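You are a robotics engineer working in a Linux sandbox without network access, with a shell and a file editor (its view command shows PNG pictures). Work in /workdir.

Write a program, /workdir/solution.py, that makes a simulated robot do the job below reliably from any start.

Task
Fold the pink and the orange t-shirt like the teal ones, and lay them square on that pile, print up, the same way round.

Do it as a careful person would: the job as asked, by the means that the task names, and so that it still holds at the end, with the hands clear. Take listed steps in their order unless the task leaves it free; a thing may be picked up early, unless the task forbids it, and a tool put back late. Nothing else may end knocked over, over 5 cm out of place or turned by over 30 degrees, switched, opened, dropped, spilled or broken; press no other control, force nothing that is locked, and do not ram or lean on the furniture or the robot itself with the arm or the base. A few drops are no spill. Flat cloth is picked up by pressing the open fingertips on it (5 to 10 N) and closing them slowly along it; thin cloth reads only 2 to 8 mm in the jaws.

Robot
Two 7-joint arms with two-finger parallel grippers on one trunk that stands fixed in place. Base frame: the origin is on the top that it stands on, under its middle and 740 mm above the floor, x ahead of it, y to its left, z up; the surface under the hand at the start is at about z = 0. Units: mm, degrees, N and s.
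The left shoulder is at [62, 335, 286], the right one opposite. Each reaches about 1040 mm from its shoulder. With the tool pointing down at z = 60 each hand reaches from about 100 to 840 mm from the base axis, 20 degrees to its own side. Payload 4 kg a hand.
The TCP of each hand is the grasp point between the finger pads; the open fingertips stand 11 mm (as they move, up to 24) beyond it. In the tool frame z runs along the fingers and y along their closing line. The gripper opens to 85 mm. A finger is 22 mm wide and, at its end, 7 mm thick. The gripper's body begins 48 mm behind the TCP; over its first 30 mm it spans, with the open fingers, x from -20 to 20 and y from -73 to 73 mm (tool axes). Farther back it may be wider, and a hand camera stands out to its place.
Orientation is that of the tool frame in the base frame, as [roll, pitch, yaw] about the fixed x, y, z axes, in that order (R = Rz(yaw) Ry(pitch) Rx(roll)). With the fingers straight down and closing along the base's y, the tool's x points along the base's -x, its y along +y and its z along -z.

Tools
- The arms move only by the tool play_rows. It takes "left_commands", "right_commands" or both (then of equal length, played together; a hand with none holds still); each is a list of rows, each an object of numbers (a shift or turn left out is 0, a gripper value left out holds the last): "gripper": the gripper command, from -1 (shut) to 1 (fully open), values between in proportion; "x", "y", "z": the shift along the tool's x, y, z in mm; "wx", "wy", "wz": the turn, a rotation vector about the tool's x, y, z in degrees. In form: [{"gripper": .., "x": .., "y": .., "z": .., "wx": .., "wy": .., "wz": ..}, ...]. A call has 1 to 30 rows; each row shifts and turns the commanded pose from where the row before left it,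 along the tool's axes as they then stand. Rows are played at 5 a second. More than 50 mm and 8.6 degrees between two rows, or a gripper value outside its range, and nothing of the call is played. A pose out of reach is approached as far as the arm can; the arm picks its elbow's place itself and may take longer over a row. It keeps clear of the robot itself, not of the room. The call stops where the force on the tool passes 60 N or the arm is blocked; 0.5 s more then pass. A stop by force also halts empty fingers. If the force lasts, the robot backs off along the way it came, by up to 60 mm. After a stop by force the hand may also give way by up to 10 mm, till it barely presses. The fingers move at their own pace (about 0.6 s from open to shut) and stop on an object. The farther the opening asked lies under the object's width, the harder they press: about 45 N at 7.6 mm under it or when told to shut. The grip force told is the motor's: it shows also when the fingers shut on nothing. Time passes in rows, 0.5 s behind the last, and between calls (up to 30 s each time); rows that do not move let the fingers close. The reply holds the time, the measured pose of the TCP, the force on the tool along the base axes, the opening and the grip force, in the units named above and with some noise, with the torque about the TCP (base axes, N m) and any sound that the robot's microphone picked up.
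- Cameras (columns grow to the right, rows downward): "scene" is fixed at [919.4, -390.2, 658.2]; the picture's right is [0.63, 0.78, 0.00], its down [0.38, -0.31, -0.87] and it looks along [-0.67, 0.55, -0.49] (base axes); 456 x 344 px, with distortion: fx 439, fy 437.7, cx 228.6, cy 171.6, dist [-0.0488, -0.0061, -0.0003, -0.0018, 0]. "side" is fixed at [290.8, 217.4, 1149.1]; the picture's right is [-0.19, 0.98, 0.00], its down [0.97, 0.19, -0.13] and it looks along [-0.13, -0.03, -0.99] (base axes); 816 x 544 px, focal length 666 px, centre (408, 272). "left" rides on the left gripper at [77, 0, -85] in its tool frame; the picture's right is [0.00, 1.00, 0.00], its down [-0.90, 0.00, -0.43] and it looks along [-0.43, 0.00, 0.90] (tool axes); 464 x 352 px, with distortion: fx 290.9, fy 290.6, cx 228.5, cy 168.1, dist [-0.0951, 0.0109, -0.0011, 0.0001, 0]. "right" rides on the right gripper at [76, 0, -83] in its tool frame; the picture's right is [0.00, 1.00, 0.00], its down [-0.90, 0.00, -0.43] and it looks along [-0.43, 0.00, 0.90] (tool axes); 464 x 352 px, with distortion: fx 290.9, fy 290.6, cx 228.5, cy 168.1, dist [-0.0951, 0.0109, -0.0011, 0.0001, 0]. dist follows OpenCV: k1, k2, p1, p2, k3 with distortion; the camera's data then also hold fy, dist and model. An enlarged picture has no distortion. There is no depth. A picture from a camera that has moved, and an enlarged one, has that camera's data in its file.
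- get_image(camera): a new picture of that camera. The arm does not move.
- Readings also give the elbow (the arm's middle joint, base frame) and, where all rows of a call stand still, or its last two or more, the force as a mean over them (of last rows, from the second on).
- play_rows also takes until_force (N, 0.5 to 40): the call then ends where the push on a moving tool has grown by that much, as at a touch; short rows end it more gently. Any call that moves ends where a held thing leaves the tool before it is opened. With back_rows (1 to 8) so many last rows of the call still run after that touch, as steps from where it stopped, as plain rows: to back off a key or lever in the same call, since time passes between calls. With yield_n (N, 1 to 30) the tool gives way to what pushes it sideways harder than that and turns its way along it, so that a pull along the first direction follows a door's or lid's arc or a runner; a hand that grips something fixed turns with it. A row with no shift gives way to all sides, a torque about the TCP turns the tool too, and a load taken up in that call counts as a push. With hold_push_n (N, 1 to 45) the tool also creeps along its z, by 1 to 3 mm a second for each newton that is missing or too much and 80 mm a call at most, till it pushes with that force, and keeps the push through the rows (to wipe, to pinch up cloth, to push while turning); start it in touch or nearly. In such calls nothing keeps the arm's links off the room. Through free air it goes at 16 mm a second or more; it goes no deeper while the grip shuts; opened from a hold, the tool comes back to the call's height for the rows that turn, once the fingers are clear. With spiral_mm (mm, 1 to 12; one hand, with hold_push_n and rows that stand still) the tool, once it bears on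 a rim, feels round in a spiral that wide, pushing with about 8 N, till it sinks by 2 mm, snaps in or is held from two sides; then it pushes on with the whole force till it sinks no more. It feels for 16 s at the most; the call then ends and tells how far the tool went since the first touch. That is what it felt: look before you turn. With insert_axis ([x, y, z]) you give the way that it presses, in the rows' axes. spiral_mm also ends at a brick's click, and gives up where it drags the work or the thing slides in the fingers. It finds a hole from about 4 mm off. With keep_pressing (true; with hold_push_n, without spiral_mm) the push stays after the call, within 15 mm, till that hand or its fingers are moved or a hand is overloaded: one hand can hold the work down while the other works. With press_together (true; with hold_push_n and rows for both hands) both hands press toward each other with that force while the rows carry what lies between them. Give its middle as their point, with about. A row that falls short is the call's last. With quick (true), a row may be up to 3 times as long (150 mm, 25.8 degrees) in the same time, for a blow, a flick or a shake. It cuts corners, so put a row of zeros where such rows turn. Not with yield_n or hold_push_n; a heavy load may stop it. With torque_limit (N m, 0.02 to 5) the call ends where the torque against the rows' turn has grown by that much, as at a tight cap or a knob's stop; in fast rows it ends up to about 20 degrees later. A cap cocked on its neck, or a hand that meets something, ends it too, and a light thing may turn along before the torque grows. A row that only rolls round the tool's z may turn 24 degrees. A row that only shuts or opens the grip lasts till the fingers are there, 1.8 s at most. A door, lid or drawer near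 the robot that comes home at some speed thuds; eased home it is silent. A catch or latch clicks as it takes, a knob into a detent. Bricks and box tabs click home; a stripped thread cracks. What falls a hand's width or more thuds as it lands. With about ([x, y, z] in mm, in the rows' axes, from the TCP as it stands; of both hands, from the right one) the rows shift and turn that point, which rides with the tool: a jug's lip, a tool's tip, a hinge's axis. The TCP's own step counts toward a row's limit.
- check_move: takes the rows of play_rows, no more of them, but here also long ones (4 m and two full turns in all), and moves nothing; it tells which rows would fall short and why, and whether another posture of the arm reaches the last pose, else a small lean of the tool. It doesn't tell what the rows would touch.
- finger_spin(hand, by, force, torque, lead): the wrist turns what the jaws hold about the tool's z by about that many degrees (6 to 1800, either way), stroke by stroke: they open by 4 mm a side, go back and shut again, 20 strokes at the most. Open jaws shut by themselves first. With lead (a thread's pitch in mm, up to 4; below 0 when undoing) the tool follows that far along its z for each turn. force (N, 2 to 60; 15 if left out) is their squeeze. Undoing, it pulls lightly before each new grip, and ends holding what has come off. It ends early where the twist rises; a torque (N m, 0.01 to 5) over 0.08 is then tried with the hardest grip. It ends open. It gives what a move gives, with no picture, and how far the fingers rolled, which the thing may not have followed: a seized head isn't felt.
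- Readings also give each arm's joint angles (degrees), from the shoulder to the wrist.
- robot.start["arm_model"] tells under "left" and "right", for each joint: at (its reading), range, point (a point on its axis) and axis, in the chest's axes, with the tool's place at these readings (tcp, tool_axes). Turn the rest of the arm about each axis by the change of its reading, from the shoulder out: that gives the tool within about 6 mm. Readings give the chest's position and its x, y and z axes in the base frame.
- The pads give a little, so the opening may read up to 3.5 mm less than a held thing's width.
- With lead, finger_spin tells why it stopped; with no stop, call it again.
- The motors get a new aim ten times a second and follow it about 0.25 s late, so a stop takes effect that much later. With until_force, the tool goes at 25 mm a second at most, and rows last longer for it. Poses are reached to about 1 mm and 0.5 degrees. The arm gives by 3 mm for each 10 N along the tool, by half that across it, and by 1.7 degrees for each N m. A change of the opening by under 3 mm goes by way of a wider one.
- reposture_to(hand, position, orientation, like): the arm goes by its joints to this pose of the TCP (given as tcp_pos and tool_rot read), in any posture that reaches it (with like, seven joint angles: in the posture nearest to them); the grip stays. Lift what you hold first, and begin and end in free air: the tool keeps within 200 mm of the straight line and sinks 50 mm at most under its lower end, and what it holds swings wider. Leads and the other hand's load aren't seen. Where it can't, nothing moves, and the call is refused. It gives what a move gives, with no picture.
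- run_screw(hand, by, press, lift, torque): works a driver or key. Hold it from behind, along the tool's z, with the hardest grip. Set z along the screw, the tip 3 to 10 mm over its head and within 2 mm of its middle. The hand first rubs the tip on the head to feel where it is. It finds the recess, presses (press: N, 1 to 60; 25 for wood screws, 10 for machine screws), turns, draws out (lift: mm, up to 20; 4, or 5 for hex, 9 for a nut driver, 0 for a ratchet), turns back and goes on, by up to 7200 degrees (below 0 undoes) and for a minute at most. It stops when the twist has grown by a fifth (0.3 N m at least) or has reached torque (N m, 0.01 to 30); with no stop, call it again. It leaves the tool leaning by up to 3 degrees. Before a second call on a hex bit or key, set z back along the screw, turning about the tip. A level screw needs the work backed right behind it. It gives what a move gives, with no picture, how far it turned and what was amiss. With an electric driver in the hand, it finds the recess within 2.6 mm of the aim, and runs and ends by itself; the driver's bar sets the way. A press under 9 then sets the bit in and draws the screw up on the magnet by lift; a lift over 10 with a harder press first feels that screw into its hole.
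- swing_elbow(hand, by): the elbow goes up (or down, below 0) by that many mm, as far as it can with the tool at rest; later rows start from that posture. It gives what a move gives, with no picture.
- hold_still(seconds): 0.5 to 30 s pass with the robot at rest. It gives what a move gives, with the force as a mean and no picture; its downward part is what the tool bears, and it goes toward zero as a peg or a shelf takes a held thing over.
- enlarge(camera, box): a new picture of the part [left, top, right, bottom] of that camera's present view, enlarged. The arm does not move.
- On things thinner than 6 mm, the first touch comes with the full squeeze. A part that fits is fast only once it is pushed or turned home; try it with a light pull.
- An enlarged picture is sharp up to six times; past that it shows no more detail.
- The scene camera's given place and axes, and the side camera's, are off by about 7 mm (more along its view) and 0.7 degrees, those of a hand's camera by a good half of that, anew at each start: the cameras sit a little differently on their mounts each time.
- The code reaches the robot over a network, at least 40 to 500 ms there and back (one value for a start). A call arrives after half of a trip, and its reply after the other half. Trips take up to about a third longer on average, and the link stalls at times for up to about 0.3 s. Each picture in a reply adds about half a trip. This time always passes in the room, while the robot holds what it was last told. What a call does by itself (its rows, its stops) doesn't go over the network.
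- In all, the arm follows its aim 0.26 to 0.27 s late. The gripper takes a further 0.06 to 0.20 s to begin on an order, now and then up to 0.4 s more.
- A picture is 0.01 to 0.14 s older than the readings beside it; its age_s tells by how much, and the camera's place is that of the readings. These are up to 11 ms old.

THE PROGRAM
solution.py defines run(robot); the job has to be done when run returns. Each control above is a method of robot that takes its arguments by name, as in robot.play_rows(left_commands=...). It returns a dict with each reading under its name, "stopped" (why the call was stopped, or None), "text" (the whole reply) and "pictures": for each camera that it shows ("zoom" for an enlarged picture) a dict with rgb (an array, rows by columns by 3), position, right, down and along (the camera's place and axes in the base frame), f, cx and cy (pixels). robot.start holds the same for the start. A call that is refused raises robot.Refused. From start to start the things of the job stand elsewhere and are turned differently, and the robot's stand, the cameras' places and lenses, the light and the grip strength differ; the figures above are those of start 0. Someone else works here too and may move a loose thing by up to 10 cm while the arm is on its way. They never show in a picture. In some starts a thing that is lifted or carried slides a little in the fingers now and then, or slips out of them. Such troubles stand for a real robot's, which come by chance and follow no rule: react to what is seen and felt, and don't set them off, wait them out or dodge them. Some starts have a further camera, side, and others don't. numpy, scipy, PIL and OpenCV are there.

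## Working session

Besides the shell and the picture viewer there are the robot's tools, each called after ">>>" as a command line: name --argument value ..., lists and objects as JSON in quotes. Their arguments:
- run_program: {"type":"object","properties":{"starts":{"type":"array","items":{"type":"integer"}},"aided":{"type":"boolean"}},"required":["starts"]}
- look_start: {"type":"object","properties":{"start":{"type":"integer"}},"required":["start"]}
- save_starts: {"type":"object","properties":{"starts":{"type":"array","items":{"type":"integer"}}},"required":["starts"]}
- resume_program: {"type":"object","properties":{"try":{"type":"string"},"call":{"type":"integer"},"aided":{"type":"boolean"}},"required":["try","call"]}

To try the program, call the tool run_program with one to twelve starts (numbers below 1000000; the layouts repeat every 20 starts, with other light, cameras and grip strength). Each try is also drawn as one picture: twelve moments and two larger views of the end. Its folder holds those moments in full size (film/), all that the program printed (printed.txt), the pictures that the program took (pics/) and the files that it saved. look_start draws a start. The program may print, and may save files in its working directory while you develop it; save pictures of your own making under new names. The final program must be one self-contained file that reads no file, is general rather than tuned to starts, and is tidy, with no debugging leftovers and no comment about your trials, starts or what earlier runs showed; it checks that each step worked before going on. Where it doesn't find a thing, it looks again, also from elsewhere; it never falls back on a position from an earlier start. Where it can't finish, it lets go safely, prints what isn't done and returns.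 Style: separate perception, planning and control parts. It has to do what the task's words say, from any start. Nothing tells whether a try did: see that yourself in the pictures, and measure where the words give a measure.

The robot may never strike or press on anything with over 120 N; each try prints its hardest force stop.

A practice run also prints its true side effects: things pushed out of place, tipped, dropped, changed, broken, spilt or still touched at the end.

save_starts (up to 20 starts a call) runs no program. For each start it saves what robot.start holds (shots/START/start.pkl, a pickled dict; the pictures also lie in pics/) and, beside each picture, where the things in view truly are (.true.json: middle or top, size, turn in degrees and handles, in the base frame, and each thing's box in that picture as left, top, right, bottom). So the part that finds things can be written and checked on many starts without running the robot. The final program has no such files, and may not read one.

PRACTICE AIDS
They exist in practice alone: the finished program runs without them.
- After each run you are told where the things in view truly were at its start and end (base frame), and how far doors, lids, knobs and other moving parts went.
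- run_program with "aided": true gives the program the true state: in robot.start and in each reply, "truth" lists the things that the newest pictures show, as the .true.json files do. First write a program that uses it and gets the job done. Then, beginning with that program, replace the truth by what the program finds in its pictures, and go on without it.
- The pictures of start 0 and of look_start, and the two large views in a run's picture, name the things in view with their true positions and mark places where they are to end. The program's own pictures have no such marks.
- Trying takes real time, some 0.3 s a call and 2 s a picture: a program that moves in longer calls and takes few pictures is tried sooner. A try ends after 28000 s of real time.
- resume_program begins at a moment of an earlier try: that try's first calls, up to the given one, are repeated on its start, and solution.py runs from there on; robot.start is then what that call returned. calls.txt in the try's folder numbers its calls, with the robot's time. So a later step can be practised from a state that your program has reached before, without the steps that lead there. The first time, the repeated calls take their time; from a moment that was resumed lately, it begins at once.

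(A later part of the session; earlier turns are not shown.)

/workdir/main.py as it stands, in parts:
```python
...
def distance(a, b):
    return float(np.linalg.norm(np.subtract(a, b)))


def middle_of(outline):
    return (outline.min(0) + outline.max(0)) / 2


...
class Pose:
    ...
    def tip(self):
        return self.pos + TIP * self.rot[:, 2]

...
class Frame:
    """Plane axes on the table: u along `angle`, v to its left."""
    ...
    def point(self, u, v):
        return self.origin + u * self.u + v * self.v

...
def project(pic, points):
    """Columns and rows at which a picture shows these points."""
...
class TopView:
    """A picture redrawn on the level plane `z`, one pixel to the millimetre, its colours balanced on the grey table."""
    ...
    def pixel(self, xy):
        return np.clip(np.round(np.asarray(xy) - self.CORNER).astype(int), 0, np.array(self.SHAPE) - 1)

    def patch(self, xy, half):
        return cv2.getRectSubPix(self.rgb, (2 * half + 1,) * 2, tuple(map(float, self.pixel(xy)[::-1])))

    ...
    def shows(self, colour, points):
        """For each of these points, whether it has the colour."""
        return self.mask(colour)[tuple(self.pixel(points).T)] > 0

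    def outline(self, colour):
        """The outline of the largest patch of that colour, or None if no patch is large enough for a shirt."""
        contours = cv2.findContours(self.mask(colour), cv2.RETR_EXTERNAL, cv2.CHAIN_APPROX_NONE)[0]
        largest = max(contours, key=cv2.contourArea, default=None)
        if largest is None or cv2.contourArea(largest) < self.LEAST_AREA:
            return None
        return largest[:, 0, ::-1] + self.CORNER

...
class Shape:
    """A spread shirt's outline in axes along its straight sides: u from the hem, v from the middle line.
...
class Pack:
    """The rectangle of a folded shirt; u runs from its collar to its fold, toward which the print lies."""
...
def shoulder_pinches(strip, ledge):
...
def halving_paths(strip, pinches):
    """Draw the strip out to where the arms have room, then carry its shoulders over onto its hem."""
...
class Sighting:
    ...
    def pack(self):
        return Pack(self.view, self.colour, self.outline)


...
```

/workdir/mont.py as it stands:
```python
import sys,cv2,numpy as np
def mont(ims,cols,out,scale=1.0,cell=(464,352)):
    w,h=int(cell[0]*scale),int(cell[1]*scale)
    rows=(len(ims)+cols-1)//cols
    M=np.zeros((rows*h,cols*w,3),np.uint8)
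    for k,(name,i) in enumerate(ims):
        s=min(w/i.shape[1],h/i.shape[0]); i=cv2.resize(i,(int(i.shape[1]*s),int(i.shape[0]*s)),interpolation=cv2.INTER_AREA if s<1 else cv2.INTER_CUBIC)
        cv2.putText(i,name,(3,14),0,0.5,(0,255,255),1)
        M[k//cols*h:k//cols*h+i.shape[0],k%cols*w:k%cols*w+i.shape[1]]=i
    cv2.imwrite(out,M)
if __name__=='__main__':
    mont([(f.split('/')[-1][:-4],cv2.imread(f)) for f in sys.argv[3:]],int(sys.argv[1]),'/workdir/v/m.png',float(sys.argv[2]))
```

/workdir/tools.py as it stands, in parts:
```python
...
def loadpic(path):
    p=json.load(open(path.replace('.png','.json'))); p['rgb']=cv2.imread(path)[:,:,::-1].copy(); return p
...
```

View /workdir/v/m.png

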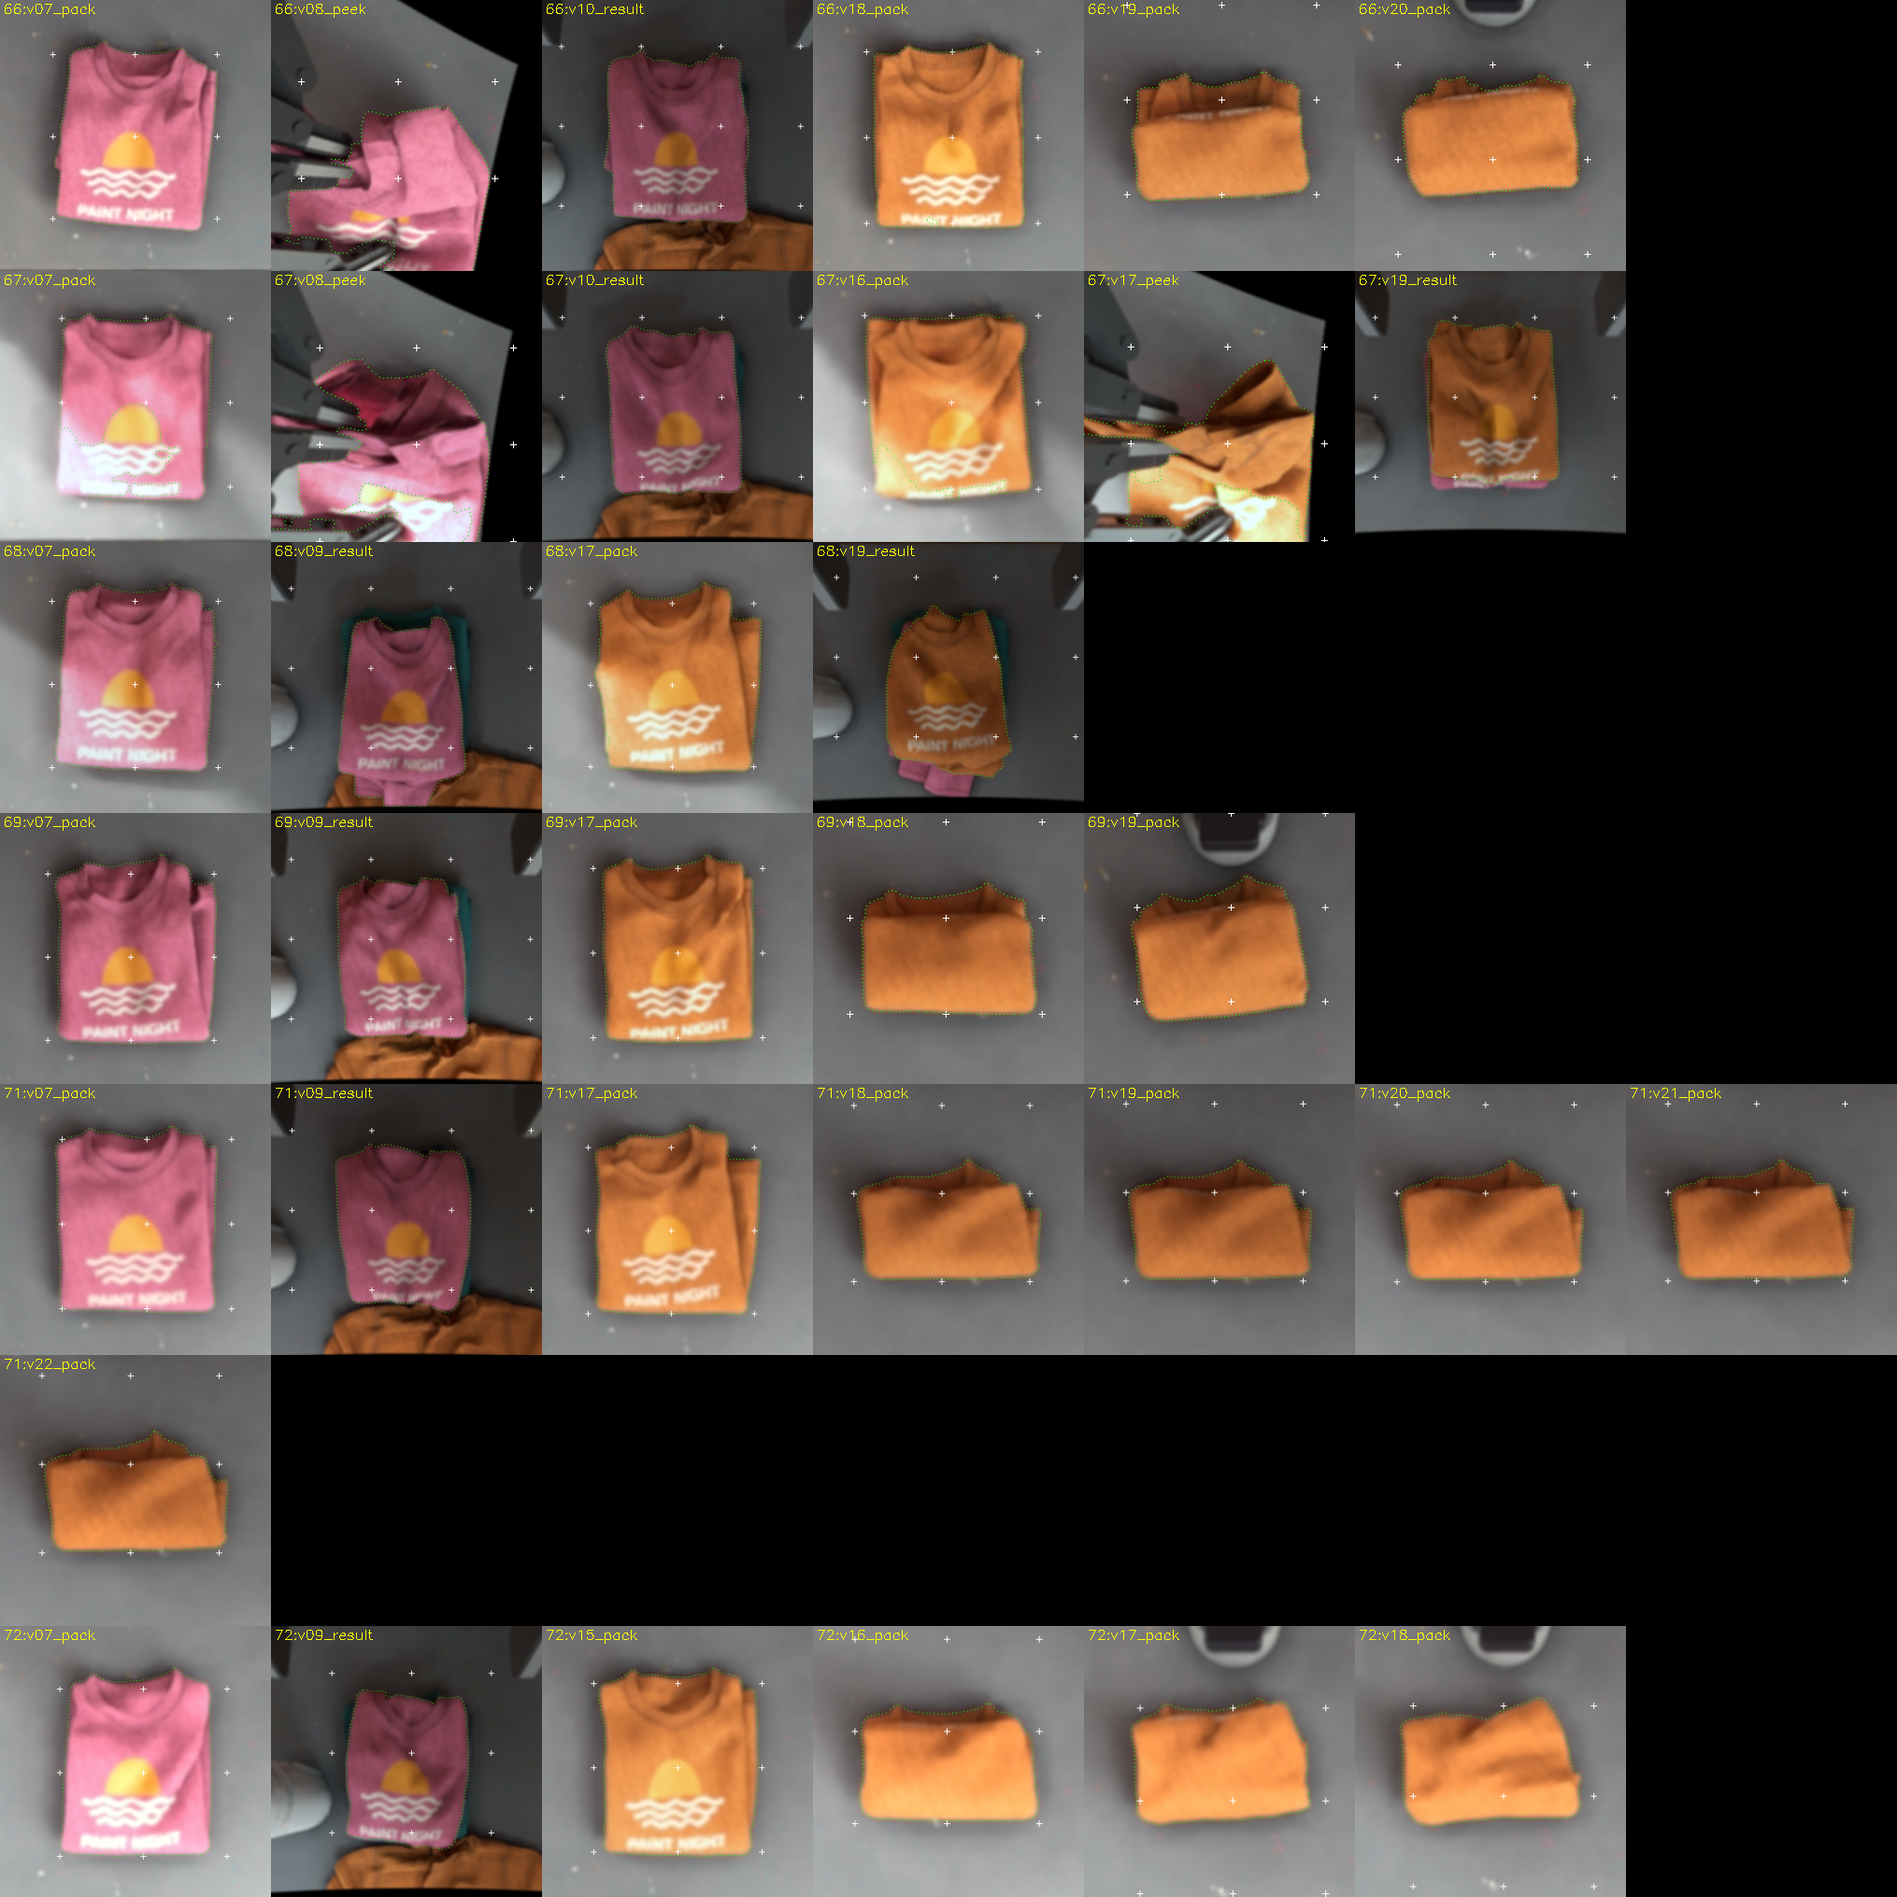

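```bash
cd /workdir && ls runs/020_start67 runs/020_start67/pics | head -100; cat tools.py | head -60; ls shots | head -30; cat shots/$(ls shots | head -1)/pics/*side.true.json | head -c 1500
```

```text
runs/020_start67:
calls.txt
film
film.png
log.txt
pics
printed.txt
s03_held.png
s09_held.png
s12_held.png
s18_held.png
solution.py
v01_pile.png
v02_pink.png
v04_pink.png
v05_pink.png
v06_pink.png
v07_pack.png
v08_peek.png
v10_result.png
v11_orange.png
v13_orange.png
v14_orange.png
v15_orange.png
v16_pack.png
v17_peek.png
v19_result.png

runs/020_start67/pics:
000_left.json
000_left.png
000_right.json
000_right.png
000_scene.json
000_scene.png
000_side.json
000_side.png
008_left.json
008_left.png
012_left.json
012_left.png
013_left.json
013_left.png
019_right.json
019_right.png
023_right.json
023_right.png
024_right.json
024_right.png
030_left.json
030_left.png
034_left.json
034_left.png
040_right.json
040_right.png
046_left.json
046_left.png
047_right.json
047_right.png
055_scene.json
055_scene.png
063_right.json
063_right.png
068_left.json
068_left.png
069_right.json
069_right.png
081_right.json
081_right.png
086_right.json
086_right.png
087_left.json
087_left.png
099_right.json
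099_right.png
104_left.json
104_left.png
105_right.json
105_right.png
117_left.json
117_left.png
121_left.json
121_left.png
124_left.json
124_left.png
131_left.json
131_left.png
132_right.json
132_right.png
138_left.json
138_left.png
140_scene.json
140_scene.png
156_left.json
156_left.png
159_left.json
159_left.png
164_left.json
164_left.png
168_left.json
import numpy as np, cv2, pickle, json
def project(p, P):
    P=np.asarray(P,float)
    d=P-np.asarray(p['position'])
    z=d@np.asarray(p['along']); x=d@np.asarray(p['right'])/z; y=d@np.asarray(p['down'])/z
    r2=x*x+y*y
    if 'dist' in p:
        k1,k2,p1,p2,k3=p['dist']
        k=1+k1*r2+k2*r2*r2+k3*r2**3
        x,y=x*k+2*p1*x*y+p2*(r2+2*x*x), y*k+p1*(r2+2*y*y)+2*p2*x*y
    u=p['f']*x+p['cx']; v=p.get('fy',p['f'])*y+p['cy']
    bad=(z<=0)|(r2>2.0)
    return np.stack([np.where(bad,-1e4,u),np.where(bad,-1e4,v)],-1)
def ortho(p, x0=-200,x1=520,y0=-480,y1=950,res=1.0,z=0,grid=True):
    # rows = x (down), cols = y (right)
    X,Y=np.meshgrid(np.arange(x0,x1,res),np.arange(y0,y1,res),indexing='ij')
    uv=project(p,np.stack([X,Y,np.full_like(X,z)],-1)).astype(np.float32)
    im=cv2.remap(np.ascontiguousarray(p['rgb'][:,:,::-1]),uv[...,0],uv[...,1],cv2.INTER_CUBIC)
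    if grid: drawgrid(im,x0,x1,y0,y1,res)
    return im
def drawgrid(im,x0,x1,y0,y1,res,step=100):
    for x in range(int(np.ceil(x0/step))*step,int(x1),step):
        for y in range(int(np.ceil(y0/step))*step,int(y1),step):
            cv2.drawMarker(im,(int((y-y0)/res),int((x-x0)/res)),(255,255,255),cv2.MARKER_CROSS,7,1)
        cv2.putText(im,str(x),(2,int((x-x0)/res)+4),0,0.4,(0,255,255),1)
    for y in range(int(np.ceil(y0/step))*step,int(y1),step):
        cv2.putText(im,str(y),(int((y-y0)/res)-12,12),0,0.4,(0,255,255),1)
def loadpic(path):
    p=json.load(open(path.replace('.png','.json'))); p['rgb']=cv2.imread(path)[:,:,::-1].copy(); return p
def start(i): return pickle.load(open(f'/workdir/shots/{i}/start.pkl','rb'))
0
1
10
11
12
13
14
15
16
17
18
19
2
20
21
22
23
24
25
26
27
28
29
3
30
31
32
33
34
35
{"time_s": 0.0, "things": [{"name": "pink t-shirt", "centre": [233.0, -104.0, 9.0], "corners": [[111.0, -241.0, 1.0], [354.0, -276.0, 2.0], [392.0, -18.0, 2.0], [168.0, 64.0, 5.0]], "top_z": 43.0, "box": [132, 202, 348, 398]}, {"name": "orange t-shirt", "centre": [260.0, 602.0, 9.0], "corners": [[169.0, 783.0, 5.0], [151.0, 443.0, 14.0], [421.0, 463.0, 2.0], [421.0, 748.0, 2.0]], "top_z": 41.0, "box": [535, 305, 753, 507]}]}
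```

```bash
cd /workdir && cat > t_print.py <<'EOF'
import glob, numpy as np, cv2, json, pickle, sys
from tools import loadpic
import main as M
out=[]
for f in sorted(glob.glob('runs/020_start*/pics/*_left.png')):
    p=loadpic(f)
    for k in ('position','right','down','along'): p[k]=np.array(p[k])
    z=p['position'][2]
    if abs(z-560)>15 and abs(z-440)>15: continue
    if abs(z-440)<15 and p['position'][0]>150: continue
    v=M.TopView(p,18 if z>500 else 55)
    for c in ('pink','orange','teal'):
        o=v.outline(c)
        if o is None or np.ptp(o,axis=0).max()>280: continue
        m=M.middle_of(o)
        if z<500 and M.distance(m,[15,530])>80: continue
        if z>500 and M.distance(m,[280,0])>120: continue
        out.append((f[14:16]+'/'+f.split('/')[-1][:3],c,v.patch(m,150),o-m+150))
pickle.dump(out,open('v/packs.pkl','wb')); print(len(out))
EOF
python3 t_print.py; cat > t_print2.py <<'EOF'
import pickle, numpy as np, cv2
from mont import mont
D=pickle.load(open('v/packs.pkl','rb')); ims=[]
for name,c,rgb,o in D:
    w=rgb.min(2)
    th=cv2.morphologyEx(w,cv2.MORPH_TOPHAT,np.ones((15,15),np.uint8))
    inside=cv2.erode(cv2.fillPoly(np.zeros(w.shape,np.uint8),[cv2.convexHull(np.round(o[:,::-1]).astype(np.int32))],1),np.ones((21,21),np.uint8))>0
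    bright=np.median(rgb.max(2)[inside])
    m=(th>0.13*bright)&inside
    pts=np.argwhere(m)
    print(name,c,f"bright {bright:.0f} share {m.sum()/inside.sum():.3f}", (np.median(pts,0)-150) if len(pts) else None)
    im=np.clip(rgb[:,:,::-1],0,255).astype(np.uint8).copy(); im[m]=(0,255,0); ims.append((name,im))
mont(ims,13,'/workdir/v/m.png',1,(150,150))
EOF
python3 t_print2.py | awk '{printf "%s; ", $0} NR%3==0{print ""}'
```

```text
82
60/034 teal bright 91 share 0.166 [53.  4.]; 60/117 pink bright 206 share 0.097 [65.  6.]; 60/124 teal bright 89 share 0.167 [53.  3.]; 
60/159 pink bright 141 share 0.107 [63.  5.]; 60/232 orange bright 233 share 0.121 [66.  3.]; 60/239 pink bright 141 share 0.106 [64.  6.]; 
60/272 orange bright 146 share 0.124 [41. -7.]; 61/034 teal bright 85 share 0.165 [54.  3.]; 61/118 pink bright 232 share 0.099 [64.  6.]; 
61/125 teal bright 87 share 0.164 [53.  3.]; 61/160 pink bright 150 share 0.099 [61.  6.]; 61/243 orange bright 232 share 0.103 [68.  0.]; 
61/259 orange bright 210 share 0.000 None; 61/275 orange bright 206 share 0.000 None; 62/034 teal bright 85 share 0.166 [54.  2.]; 
62/119 pink bright 246 share 0.070 [65. 14.]; 62/126 teal bright 89 share 0.167 [54.  3.]; 62/161 pink bright 152 share 0.098 [61. 13.]; 
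62/244 orange bright 231 share 0.088 [64.  5.]; 62/251 pink bright 140 share 0.096 [61. 15.]; 62/284 orange bright 120 share 0.121 [52. -5.]; 
63/034 teal bright 79 share 0.165 [52.  3.]; 63/119 pink bright 193 share 0.118 [61.  0.]; 63/126 teal bright 77 share 0.166 [53.  3.]; 
63/161 pink bright 125 share 0.131 [61.  6.]; 63/234 orange bright 207 share 0.100 [65.  5.]; 63/250 orange bright 199 share 0.004 [-36.   3.]; 
63/266 orange bright 200 share 0.000 [-43.  -29.5]; 64/034 teal bright 102 share 0.164 [52.  3.]; 64/119 pink bright 240 share 0.108 [60.  4.]; 
64/126 teal bright 92 share 0.168 [53.  2.]; 64/161 pink bright 141 share 0.192 [48.  3.]; 65/034 teal bright 107 share 0.159 [53.  4.]; 
65/117 pink bright 250 share 0.055 [71. 15.]; 65/124 teal bright 105 share 0.159 [52.  3.]; 65/159 pink bright 180 share 0.117 [54. -9.]; 
65/243 orange bright 240 share 0.096 [65.  5.]; 65/249 pink bright 187 share 0.119 [51. -7.]; 65/282 orange bright 160 share 0.117 [58.5  3. ]; 
66/034 teal bright 60 share 0.173 [53.  3.]; 66/118 pink bright 228 share 0.117 [60. -2.]; 66/125 teal bright 65 share 0.173 [52.  2.]; 
66/160 pink bright 125 share 0.106 [62.  1.]; 66/243 orange bright 220 share 0.106 [65.  5.]; 66/259 orange bright 208 share 0.017 [-23.   2.]; 
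66/275 orange bright 217 share 0.008 [-46.   7.]; 67/034 teal bright 86 share 0.164 [53.  3.]; 67/117 pink bright 239 share 0.066 [66. 20.]; 
67/124 teal bright 79 share 0.165 [52.  3.]; 67/159 pink bright 123 share 0.103 [68. 12.]; 67/232 orange bright 232 share 0.086 [63. 17.]; 
67/239 pink bright 136 share 0.096 [68. 13.]; 67/273 orange bright 124 share 0.083 [69. 11.]; 68/034 teal bright 78 share 0.168 [54.  3.]; 
68/116 pink bright 199 share 0.100 [60. -9.]; 68/123 teal bright 70 share 0.173 [54.  4.]; 68/156 pink bright 133 share 0.129 [45.  1.]; 
68/239 orange bright 205 share 0.107 [63.  2.]; 68/277 orange bright 114 share 0.142 [49. -2.]; 69/034 teal bright 88 share 0.165 [54.  2.]; 
69/118 pink bright 194 share 0.118 [64. -4.]; 69/125 teal bright 96 share 0.164 [54.  2.]; 69/158 pink bright 158 share 0.121 [60.5  2. ]; 
69/241 orange bright 209 share 0.118 [66.  9.]; 69/257 orange bright 180 share 0.000 None; 71/034 teal bright 74 share 0.168 [52.  3.]; 
71/118 pink bright 215 share 0.093 [66.  8.]; 71/125 teal bright 68 share 0.172 [52.  2.]; 71/158 pink bright 122 share 0.109 [60.  7.]; 
71/241 orange bright 216 share 0.100 [65. -1.]; 71/257 orange bright 186 share 0.000 None; 71/264 pink bright 125 share 0.103 [60. 10.]; 
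71/281 pink bright 140 share 0.107 [61.  9.]; 71/299 pink bright 125 share 0.104 [60.  9.]; 71/317 pink bright 124 share 0.104 [60. 10.]; 
72/034 teal bright 99 share 0.159 [53.  2.]; 72/119 pink bright 250 share 0.078 [65.  6.]; 72/126 teal bright 87 share 0.161 [53.  2.]; 
72/159 pink bright 129 share 0.141 [58. -4.]; 72/232 orange bright 233 share 0.096 [69.  6.]; 72/248 orange bright 254 share 0.000 None; 
72/280 orange bright 241 share 0.000 None; 
```

View /workdir/v/m.png

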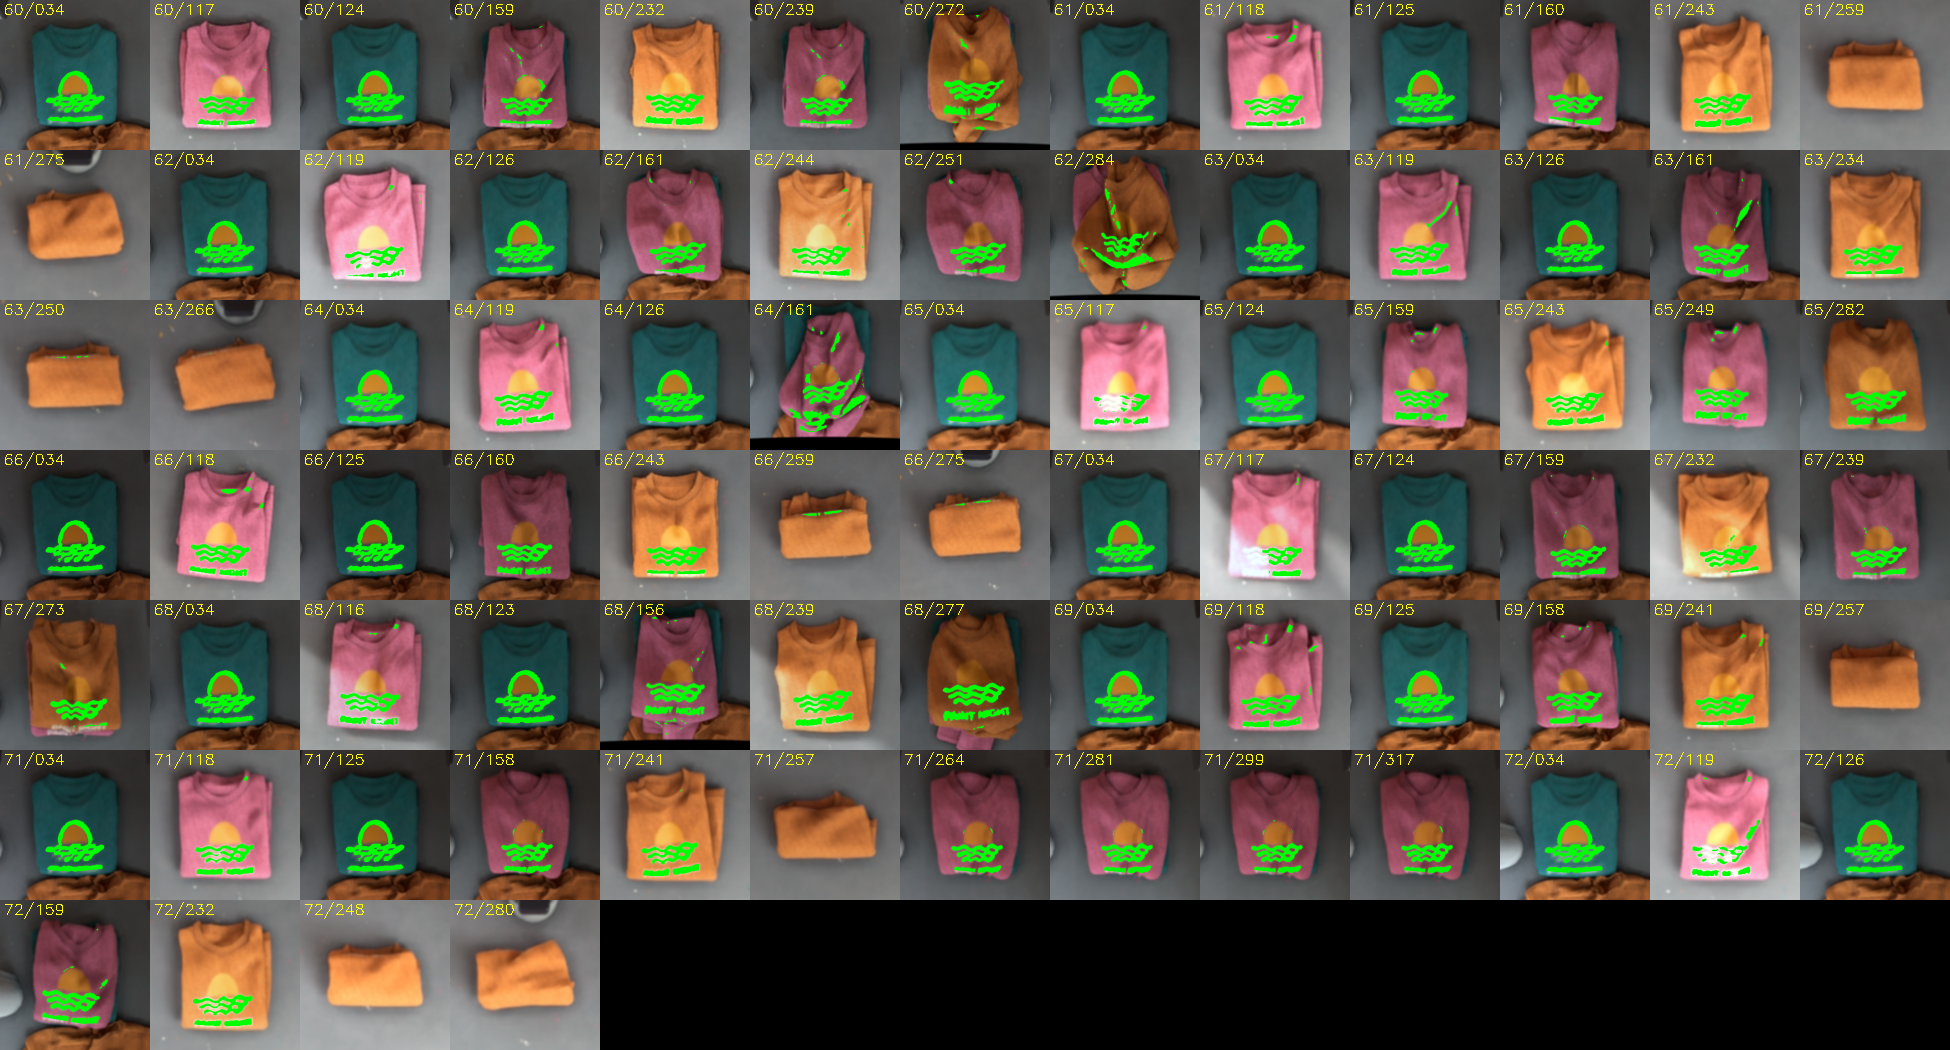

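```bash
cd /workdir && cat > t_peek.py <<'EOF'
import glob, numpy as np, cv2, json, pickle, sys
from tools import loadpic
from mont import mont
import main as M
def lp(f):
    p=loadpic(f)
    for k in ('position','right','down','along'): p[k]=np.array(p[k])
    return p
ims=[]
for d in sorted(glob.glob(f'runs/{sys.argv[1]}_start*')):
    fs=sorted(glob.glob(d+'/pics/*_left.png')); pack=None
    for i,f in enumerate(fs):
        j=json.load(open(f.replace('.png','.json'))); z=j['position'][2]
        if abs(z-560)<15 and abs(j['position'][1])<90:
            v=M.TopView(lp(f),18)
            for c in ('pink','orange'):
                o=v.outline(c)
                if o is not None and np.ptp(o,axis=0).max()<270 and M.distance(M.middle_of(o),[290,0])<60: pack=(c,o)
        n=int(f.split('/')[-1][:3]); 
        if pack and 170<z<215 and 150<j['position'][0]<270 and 40<j['position'][1]<130 and not glob.glob(d+f'/pics/{n+1:03d}_right.png') and not glob.glob(d+f'/pics/{n-1:03d}_right.png'):
            p=lp(f); im=p['rgb'][:,:,::-1].copy()
            col,row=M.project(p,np.c_[pack[1],np.full(len(pack[1]),3)])
            for a,b in zip(col[::3],row[::3]): cv2.circle(im,(int(a),int(b)),1,(0,255,0),-1)
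            ims.append((d[-2:]+pack[0]+str(n),im))
mont(ims,4,'/workdir/v/m.png',1,(464,352))
EOF
python3 t_peek.py 020
```

```text
(no output)
```

View /workdir/v/m.png

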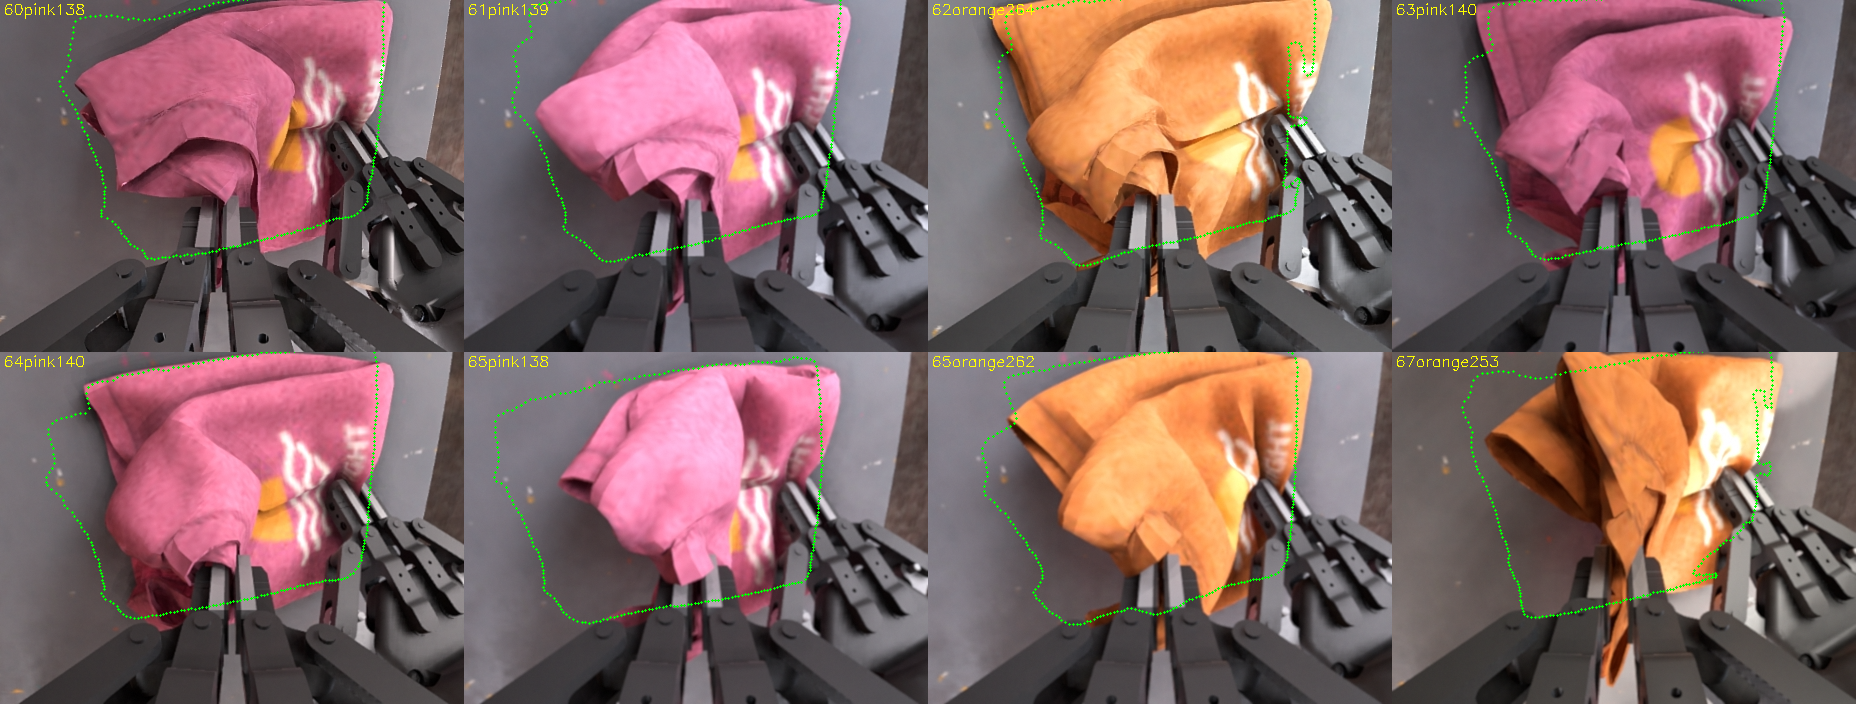

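```bash
cd /workdir && cat > t_peek.py <<'EOF'
import glob, numpy as np, cv2, json, pickle, sys
from tools import loadpic
from mont import mont
import main as M
def lp(f):
    p=loadpic(f)
    for k in ('position','right','down','along'): p[k]=np.array(p[k])
    return p
ims=[]
for d in sorted(glob.glob(f'runs/{sys.argv[1]}_start*')):
    fs=sorted(glob.glob(d+'/pics/*_left.png')); pack=None
    for i,f in enumerate(fs):
        j=json.load(open(f.replace('.png','.json'))); z=j['position'][2]
        if abs(z-560)<15 and abs(j['position'][1])<90:
            v=M.TopView(lp(f),18); pack=None
            for c in ('pink','orange'):
                o=v.outline(c)
                if o is not None and np.ptp(o,axis=0).max()<270 and np.ptp(o[:,0])>195 and M.distance(M.middle_of(o),[290,0])<60: pack=(c,o,M.Pack(v,c,o))
        n=int(f.split('/')[-1][:3]); 
        if pack and 170<z<235 and 150<j['position'][0]<290 and 20<j['position'][1]<130 and not glob.glob(d+f'/pics/{n+1:03d}_right.png') and not glob.glob(d+f'/pics/{n-1:03d}_right.png'):
            v=M.TopView(lp(f),3); c,o,P=pack; fr=M.Frame(P.frame.origin,(P.frame.angle+45)%90-45)
            im=np.clip(v.rgb[:,:,::-1],0,255).astype(np.uint8).copy()
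            for p in (o-v.CORNER).astype(int)[::3]: im[p[0],p[1]]=(0,255,0)
            res=[]
            for s in (1,-1):
                pts=np.array([fr.point(P.collar_end+u,s*w) for u in range(20,45,4) for w in range(45,76,5)])
                res.append(v.shows(c,pts).mean())
                for p in v.pixel(pts): im[p[0],p[1]]=(255,255,0)
            m=v.pixel(fr.point(-60,0))
            ims.append((d[-2:]+c[0]+f" {res[0]:.2f} {res[1]:.2f}",cv2.resize(im[m[0]-80:m[0]+80,m[1]-130:m[1]+130],None,fx=1.7,fy=1.7)))
mont(ims,4,'/workdir/v/m.png',1,(442,272))
EOF
python3 t_peek.py 020
```

```text
(no output)
```

View /workdir/v/m.png

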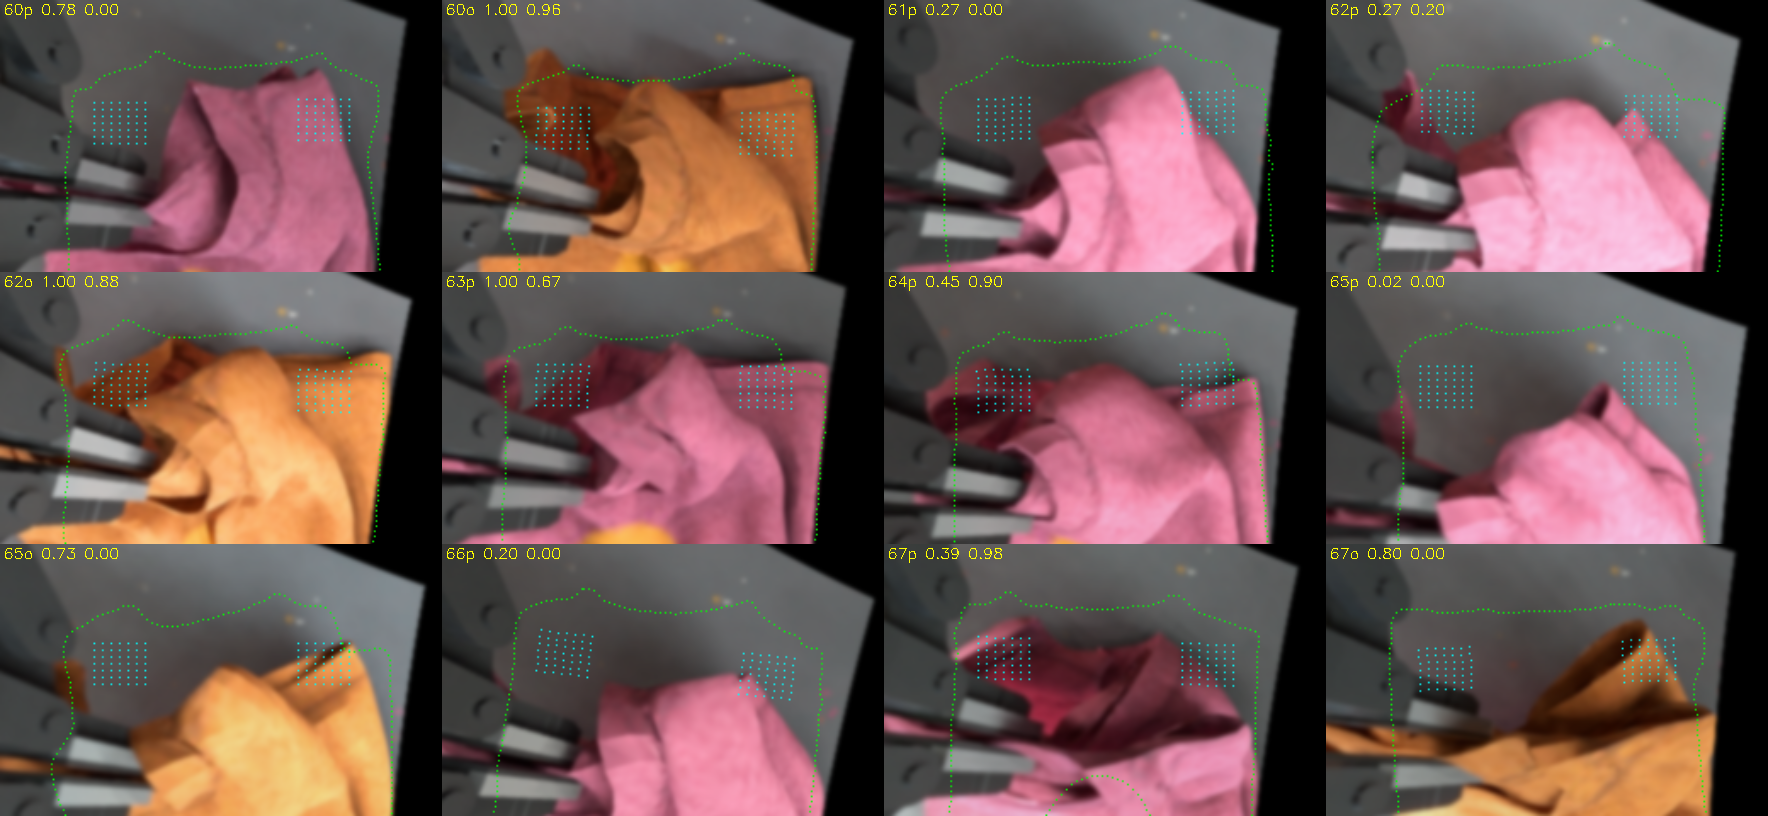

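```bash
cd /workdir && sed -n '130,140p' runs/020_start60/calls.txt | cut -c1-260; grep -n -B7 -A1 "pinched l2.2(52)\|pinched l2.9(52)" runs/020_start60/log.txt | cut -c1-120; grep -n -B7 "pinched l2.5(52)" runs/020_start72/log.txt | cut -c1-120
```

```text
130 349.0 s play_rows
131 349.3 s get_image
132 356.8 s reposture_to
133 361.0 s reposture_to
134 362.7 s play_rows
135 363.0 s get_image
136 363.7 s get_image
137 365.3 s play_rows
138 366.7 s play_rows
139 367.9 s play_rows
140 370.3 s play_rows
94-      274 repor |l [470, 330, 260] e[176, 339, 688] q[-2, 16, -2, 96, 0, 68, 0] |r [430, -130, 170] e[243, -350, 667]
95-      281 repol |l [240, 50, 170] e[124, 245, 697] q[55, 14, -2, 119, 0, 47, -132] |r [430, -130, 170] e[243, -350, 6
96-      282 play  |l [196, 0, 105] e[62, 155, 670] q[92, 24, 20, 123, 4, 31, -160] |r [402, -13, 108] e[337, -352, 605]
97-      285 play  |l [198, -2, 51] e[61, 106, 641] q[91, 32, 20, 126, -3, 21, -154] |r [401, -14, 53] e[378, -362, 556]
98-      286 play  |l [196, -2, 29] e[61, 83, 627] q[91, 36, 20, 127, -7, 16, -152] |r [402, -13, 32] e[395, -360, 540] 
99-      288 play  |l [197, -2, 26] e[67, 81, 621] q[90, 36, 20, 127, -8, 16, -151] |r [401, -10, 28] e[398, -359, 537] 
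100-      290 play  |l [222, -6, 26] e[82, 78, 623] q[86, 37, 20, 125, -7, 17, -148] |r [376, -13, 32] e[395, -365, 536]
101:290s/1285 pinched l2.2(52) r6.3(52)
102-      292 play  |l [267, -4, 110] e[85, 141, 664] q[84, 26, 24, 118, -3, 33, -144] |r [376, -13, 32] e[395, -365, 53
--
195-      538 repor |l [470, 330, 260] e[179, 344, 688] q[-4, 17, -4, 96, 1, 68, -1] |r [430, -130, 170] e[241, -346, 66
196-      545 repol |l [240, 50, 170] e[123, 250, 693] q[56, 14, -2, 119, 1, 47, -133] |r [430, -130, 170] e[241, -346, 
197-      548 play  |l [208, 1, 106] e[88, 166, 673] q[82, 23, 11, 123, 10, 31, -162] |r [406, -17, 108] e[334, -359, 59
198-      550 play  |l [207, 2, 50] e[74, 107, 640] q[88, 32, 19, 126, -1, 20, -152] |r [406, -19, 53] e[379, -369, 558]
199-      551 play  |l [209, 1, 29] e[83, 86, 628] q[86, 35, 17, 127, -2, 16, -152] |r [406, -18, 31] e[394, -366, 539] 
200-      553 play  |l [210, 1, 26] e[83, 81, 626] q[86, 36, 17, 127, -3, 15, -152] |r [406, -16, 28] e[390, -368, 532] 
201-      555 play  |l [234, -2, 27] e[98, 86, 625] q[82, 36, 17, 125, -2, 16, -149] |r [381, -17, 31] e[398, -378, 533]
202:555s/3354 pinched l2.9(52) r7.1(52)
203-      557 play  |l [279, -4, 111] e[104, 149, 662] q[78, 26, 20, 118, 0, 32, -143] |r [381, -17, 31] e[398, -378, 53
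95-      260 repor |l [470, 330, 260] e[177, 343, 691] q[-3, 16, -4, 96, 1, 67, -1] |r [429, -130, 170] e[236, -349, 667
96-      268 repol |l [240, 50, 170] e[124, 251, 693] q[55, 14, -2, 119, 0, 47, -132] |r [430, -130, 170] e[236, -349, 6
97-      269 play  |l [191, -5, 104] e[57, 156, 667] q[93, 24, 20, 123, 3, 31, -160] |r [396, -21, 107] e[334, -361, 606
98-      271 play  |l [193, -4, 50] e[64, 102, 643] q[91, 32, 20, 126, -2, 21, -155] |r [395, -21, 54] e[378, -369, 560]
99-      272 play  |l [194, -7, 30] e[68, 84, 624] q[90, 36, 18, 126, -4, 17, -154] |r [396, -21, 32] e[394, -372, 541] 
100-      273 play  |l [194, -7, 25] e[66, 82, 623] q[89, 36, 18, 126, -4, 16, -154] |r [396, -18, 28] e[398, -366, 538]
101-      275 play  |l [220, -11, 28] e[82, 79, 625] q[86, 36, 18, 125, -3, 17, -152] |r [370, -21, 32] e[395, -383, 536
102:275s/1148 pinched l2.5(52) r7.7(52)
```

```bash
cd /workdir && cat > t_strip.py <<'EOF'
import glob, numpy as np, cv2, json, pickle, sys
from tools import loadpic
from mont import mont
import main as M
def lp(f):
    p=loadpic(f)
    for k in ('position','right','down','along'): p[k]=np.array(p[k])
    return p
ims=[]
for s in sys.argv[2].split(','):
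    d=f'runs/{sys.argv[1]}_start{s}'
    fs=sorted(glob.glob(d+'/pics/*_left.png')+glob.glob(d+'/pics/*_right.png')); strip=None
    for i,f in enumerate(fs):
        j=json.load(open(f.replace('.png','.json'))); z=j['position'][2]
        if abs(z-560)<15 and abs(j['position'][1])<90:
            v=M.TopView(lp(f),10)
            for c in ('pink','orange'):
                o=v.outline(c)
                if o is None or abs(M.middle_of(o)[1])>70: continue
                e=np.ptp(o,axis=0)
                if e[0]>400 and e[1]<225: strip=(c,o,v)
                elif strip and 195<e[0]<270:
                    sh=M.Shape(strip[1],0.75); pin=M.shoulder_pinches(sh,469); pa=M.halving_paths(sh,pin)
                    a=np.clip(strip[2].rgb[:,:,::-1],0,255).astype(np.uint8).copy(); b=np.clip(v.rgb[:,:,::-1],0,255).astype(np.uint8).copy()
                    pull=max(190-sh.frame.origin[0],0)
                    for h in pin:
                        cv2.circle(a,tuple(map(int,v.pixel(pin[h].spot)[::-1])),3,(255,0,0),-1)
                        cv2.circle(b,tuple(map(int,v.pixel(pa[h][-1].tip[:2])[::-1])),3,(255,0,0),-1)
                    for p in v.pixel(strip[1]+pull*sh.frame.u)[::4]: b[p[0],p[1]]=(0,255,0)
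                    ims.append((s+c[0],np.hstack([a[220:720,440:680],b[220:720,440:680]]))); strip=None
mont(ims,4,'/workdir/v/m.png',1,(480,500))
EOF
python3 t_strip.py 020 62,66,68,69,71,61
```

```text
(no output)
```

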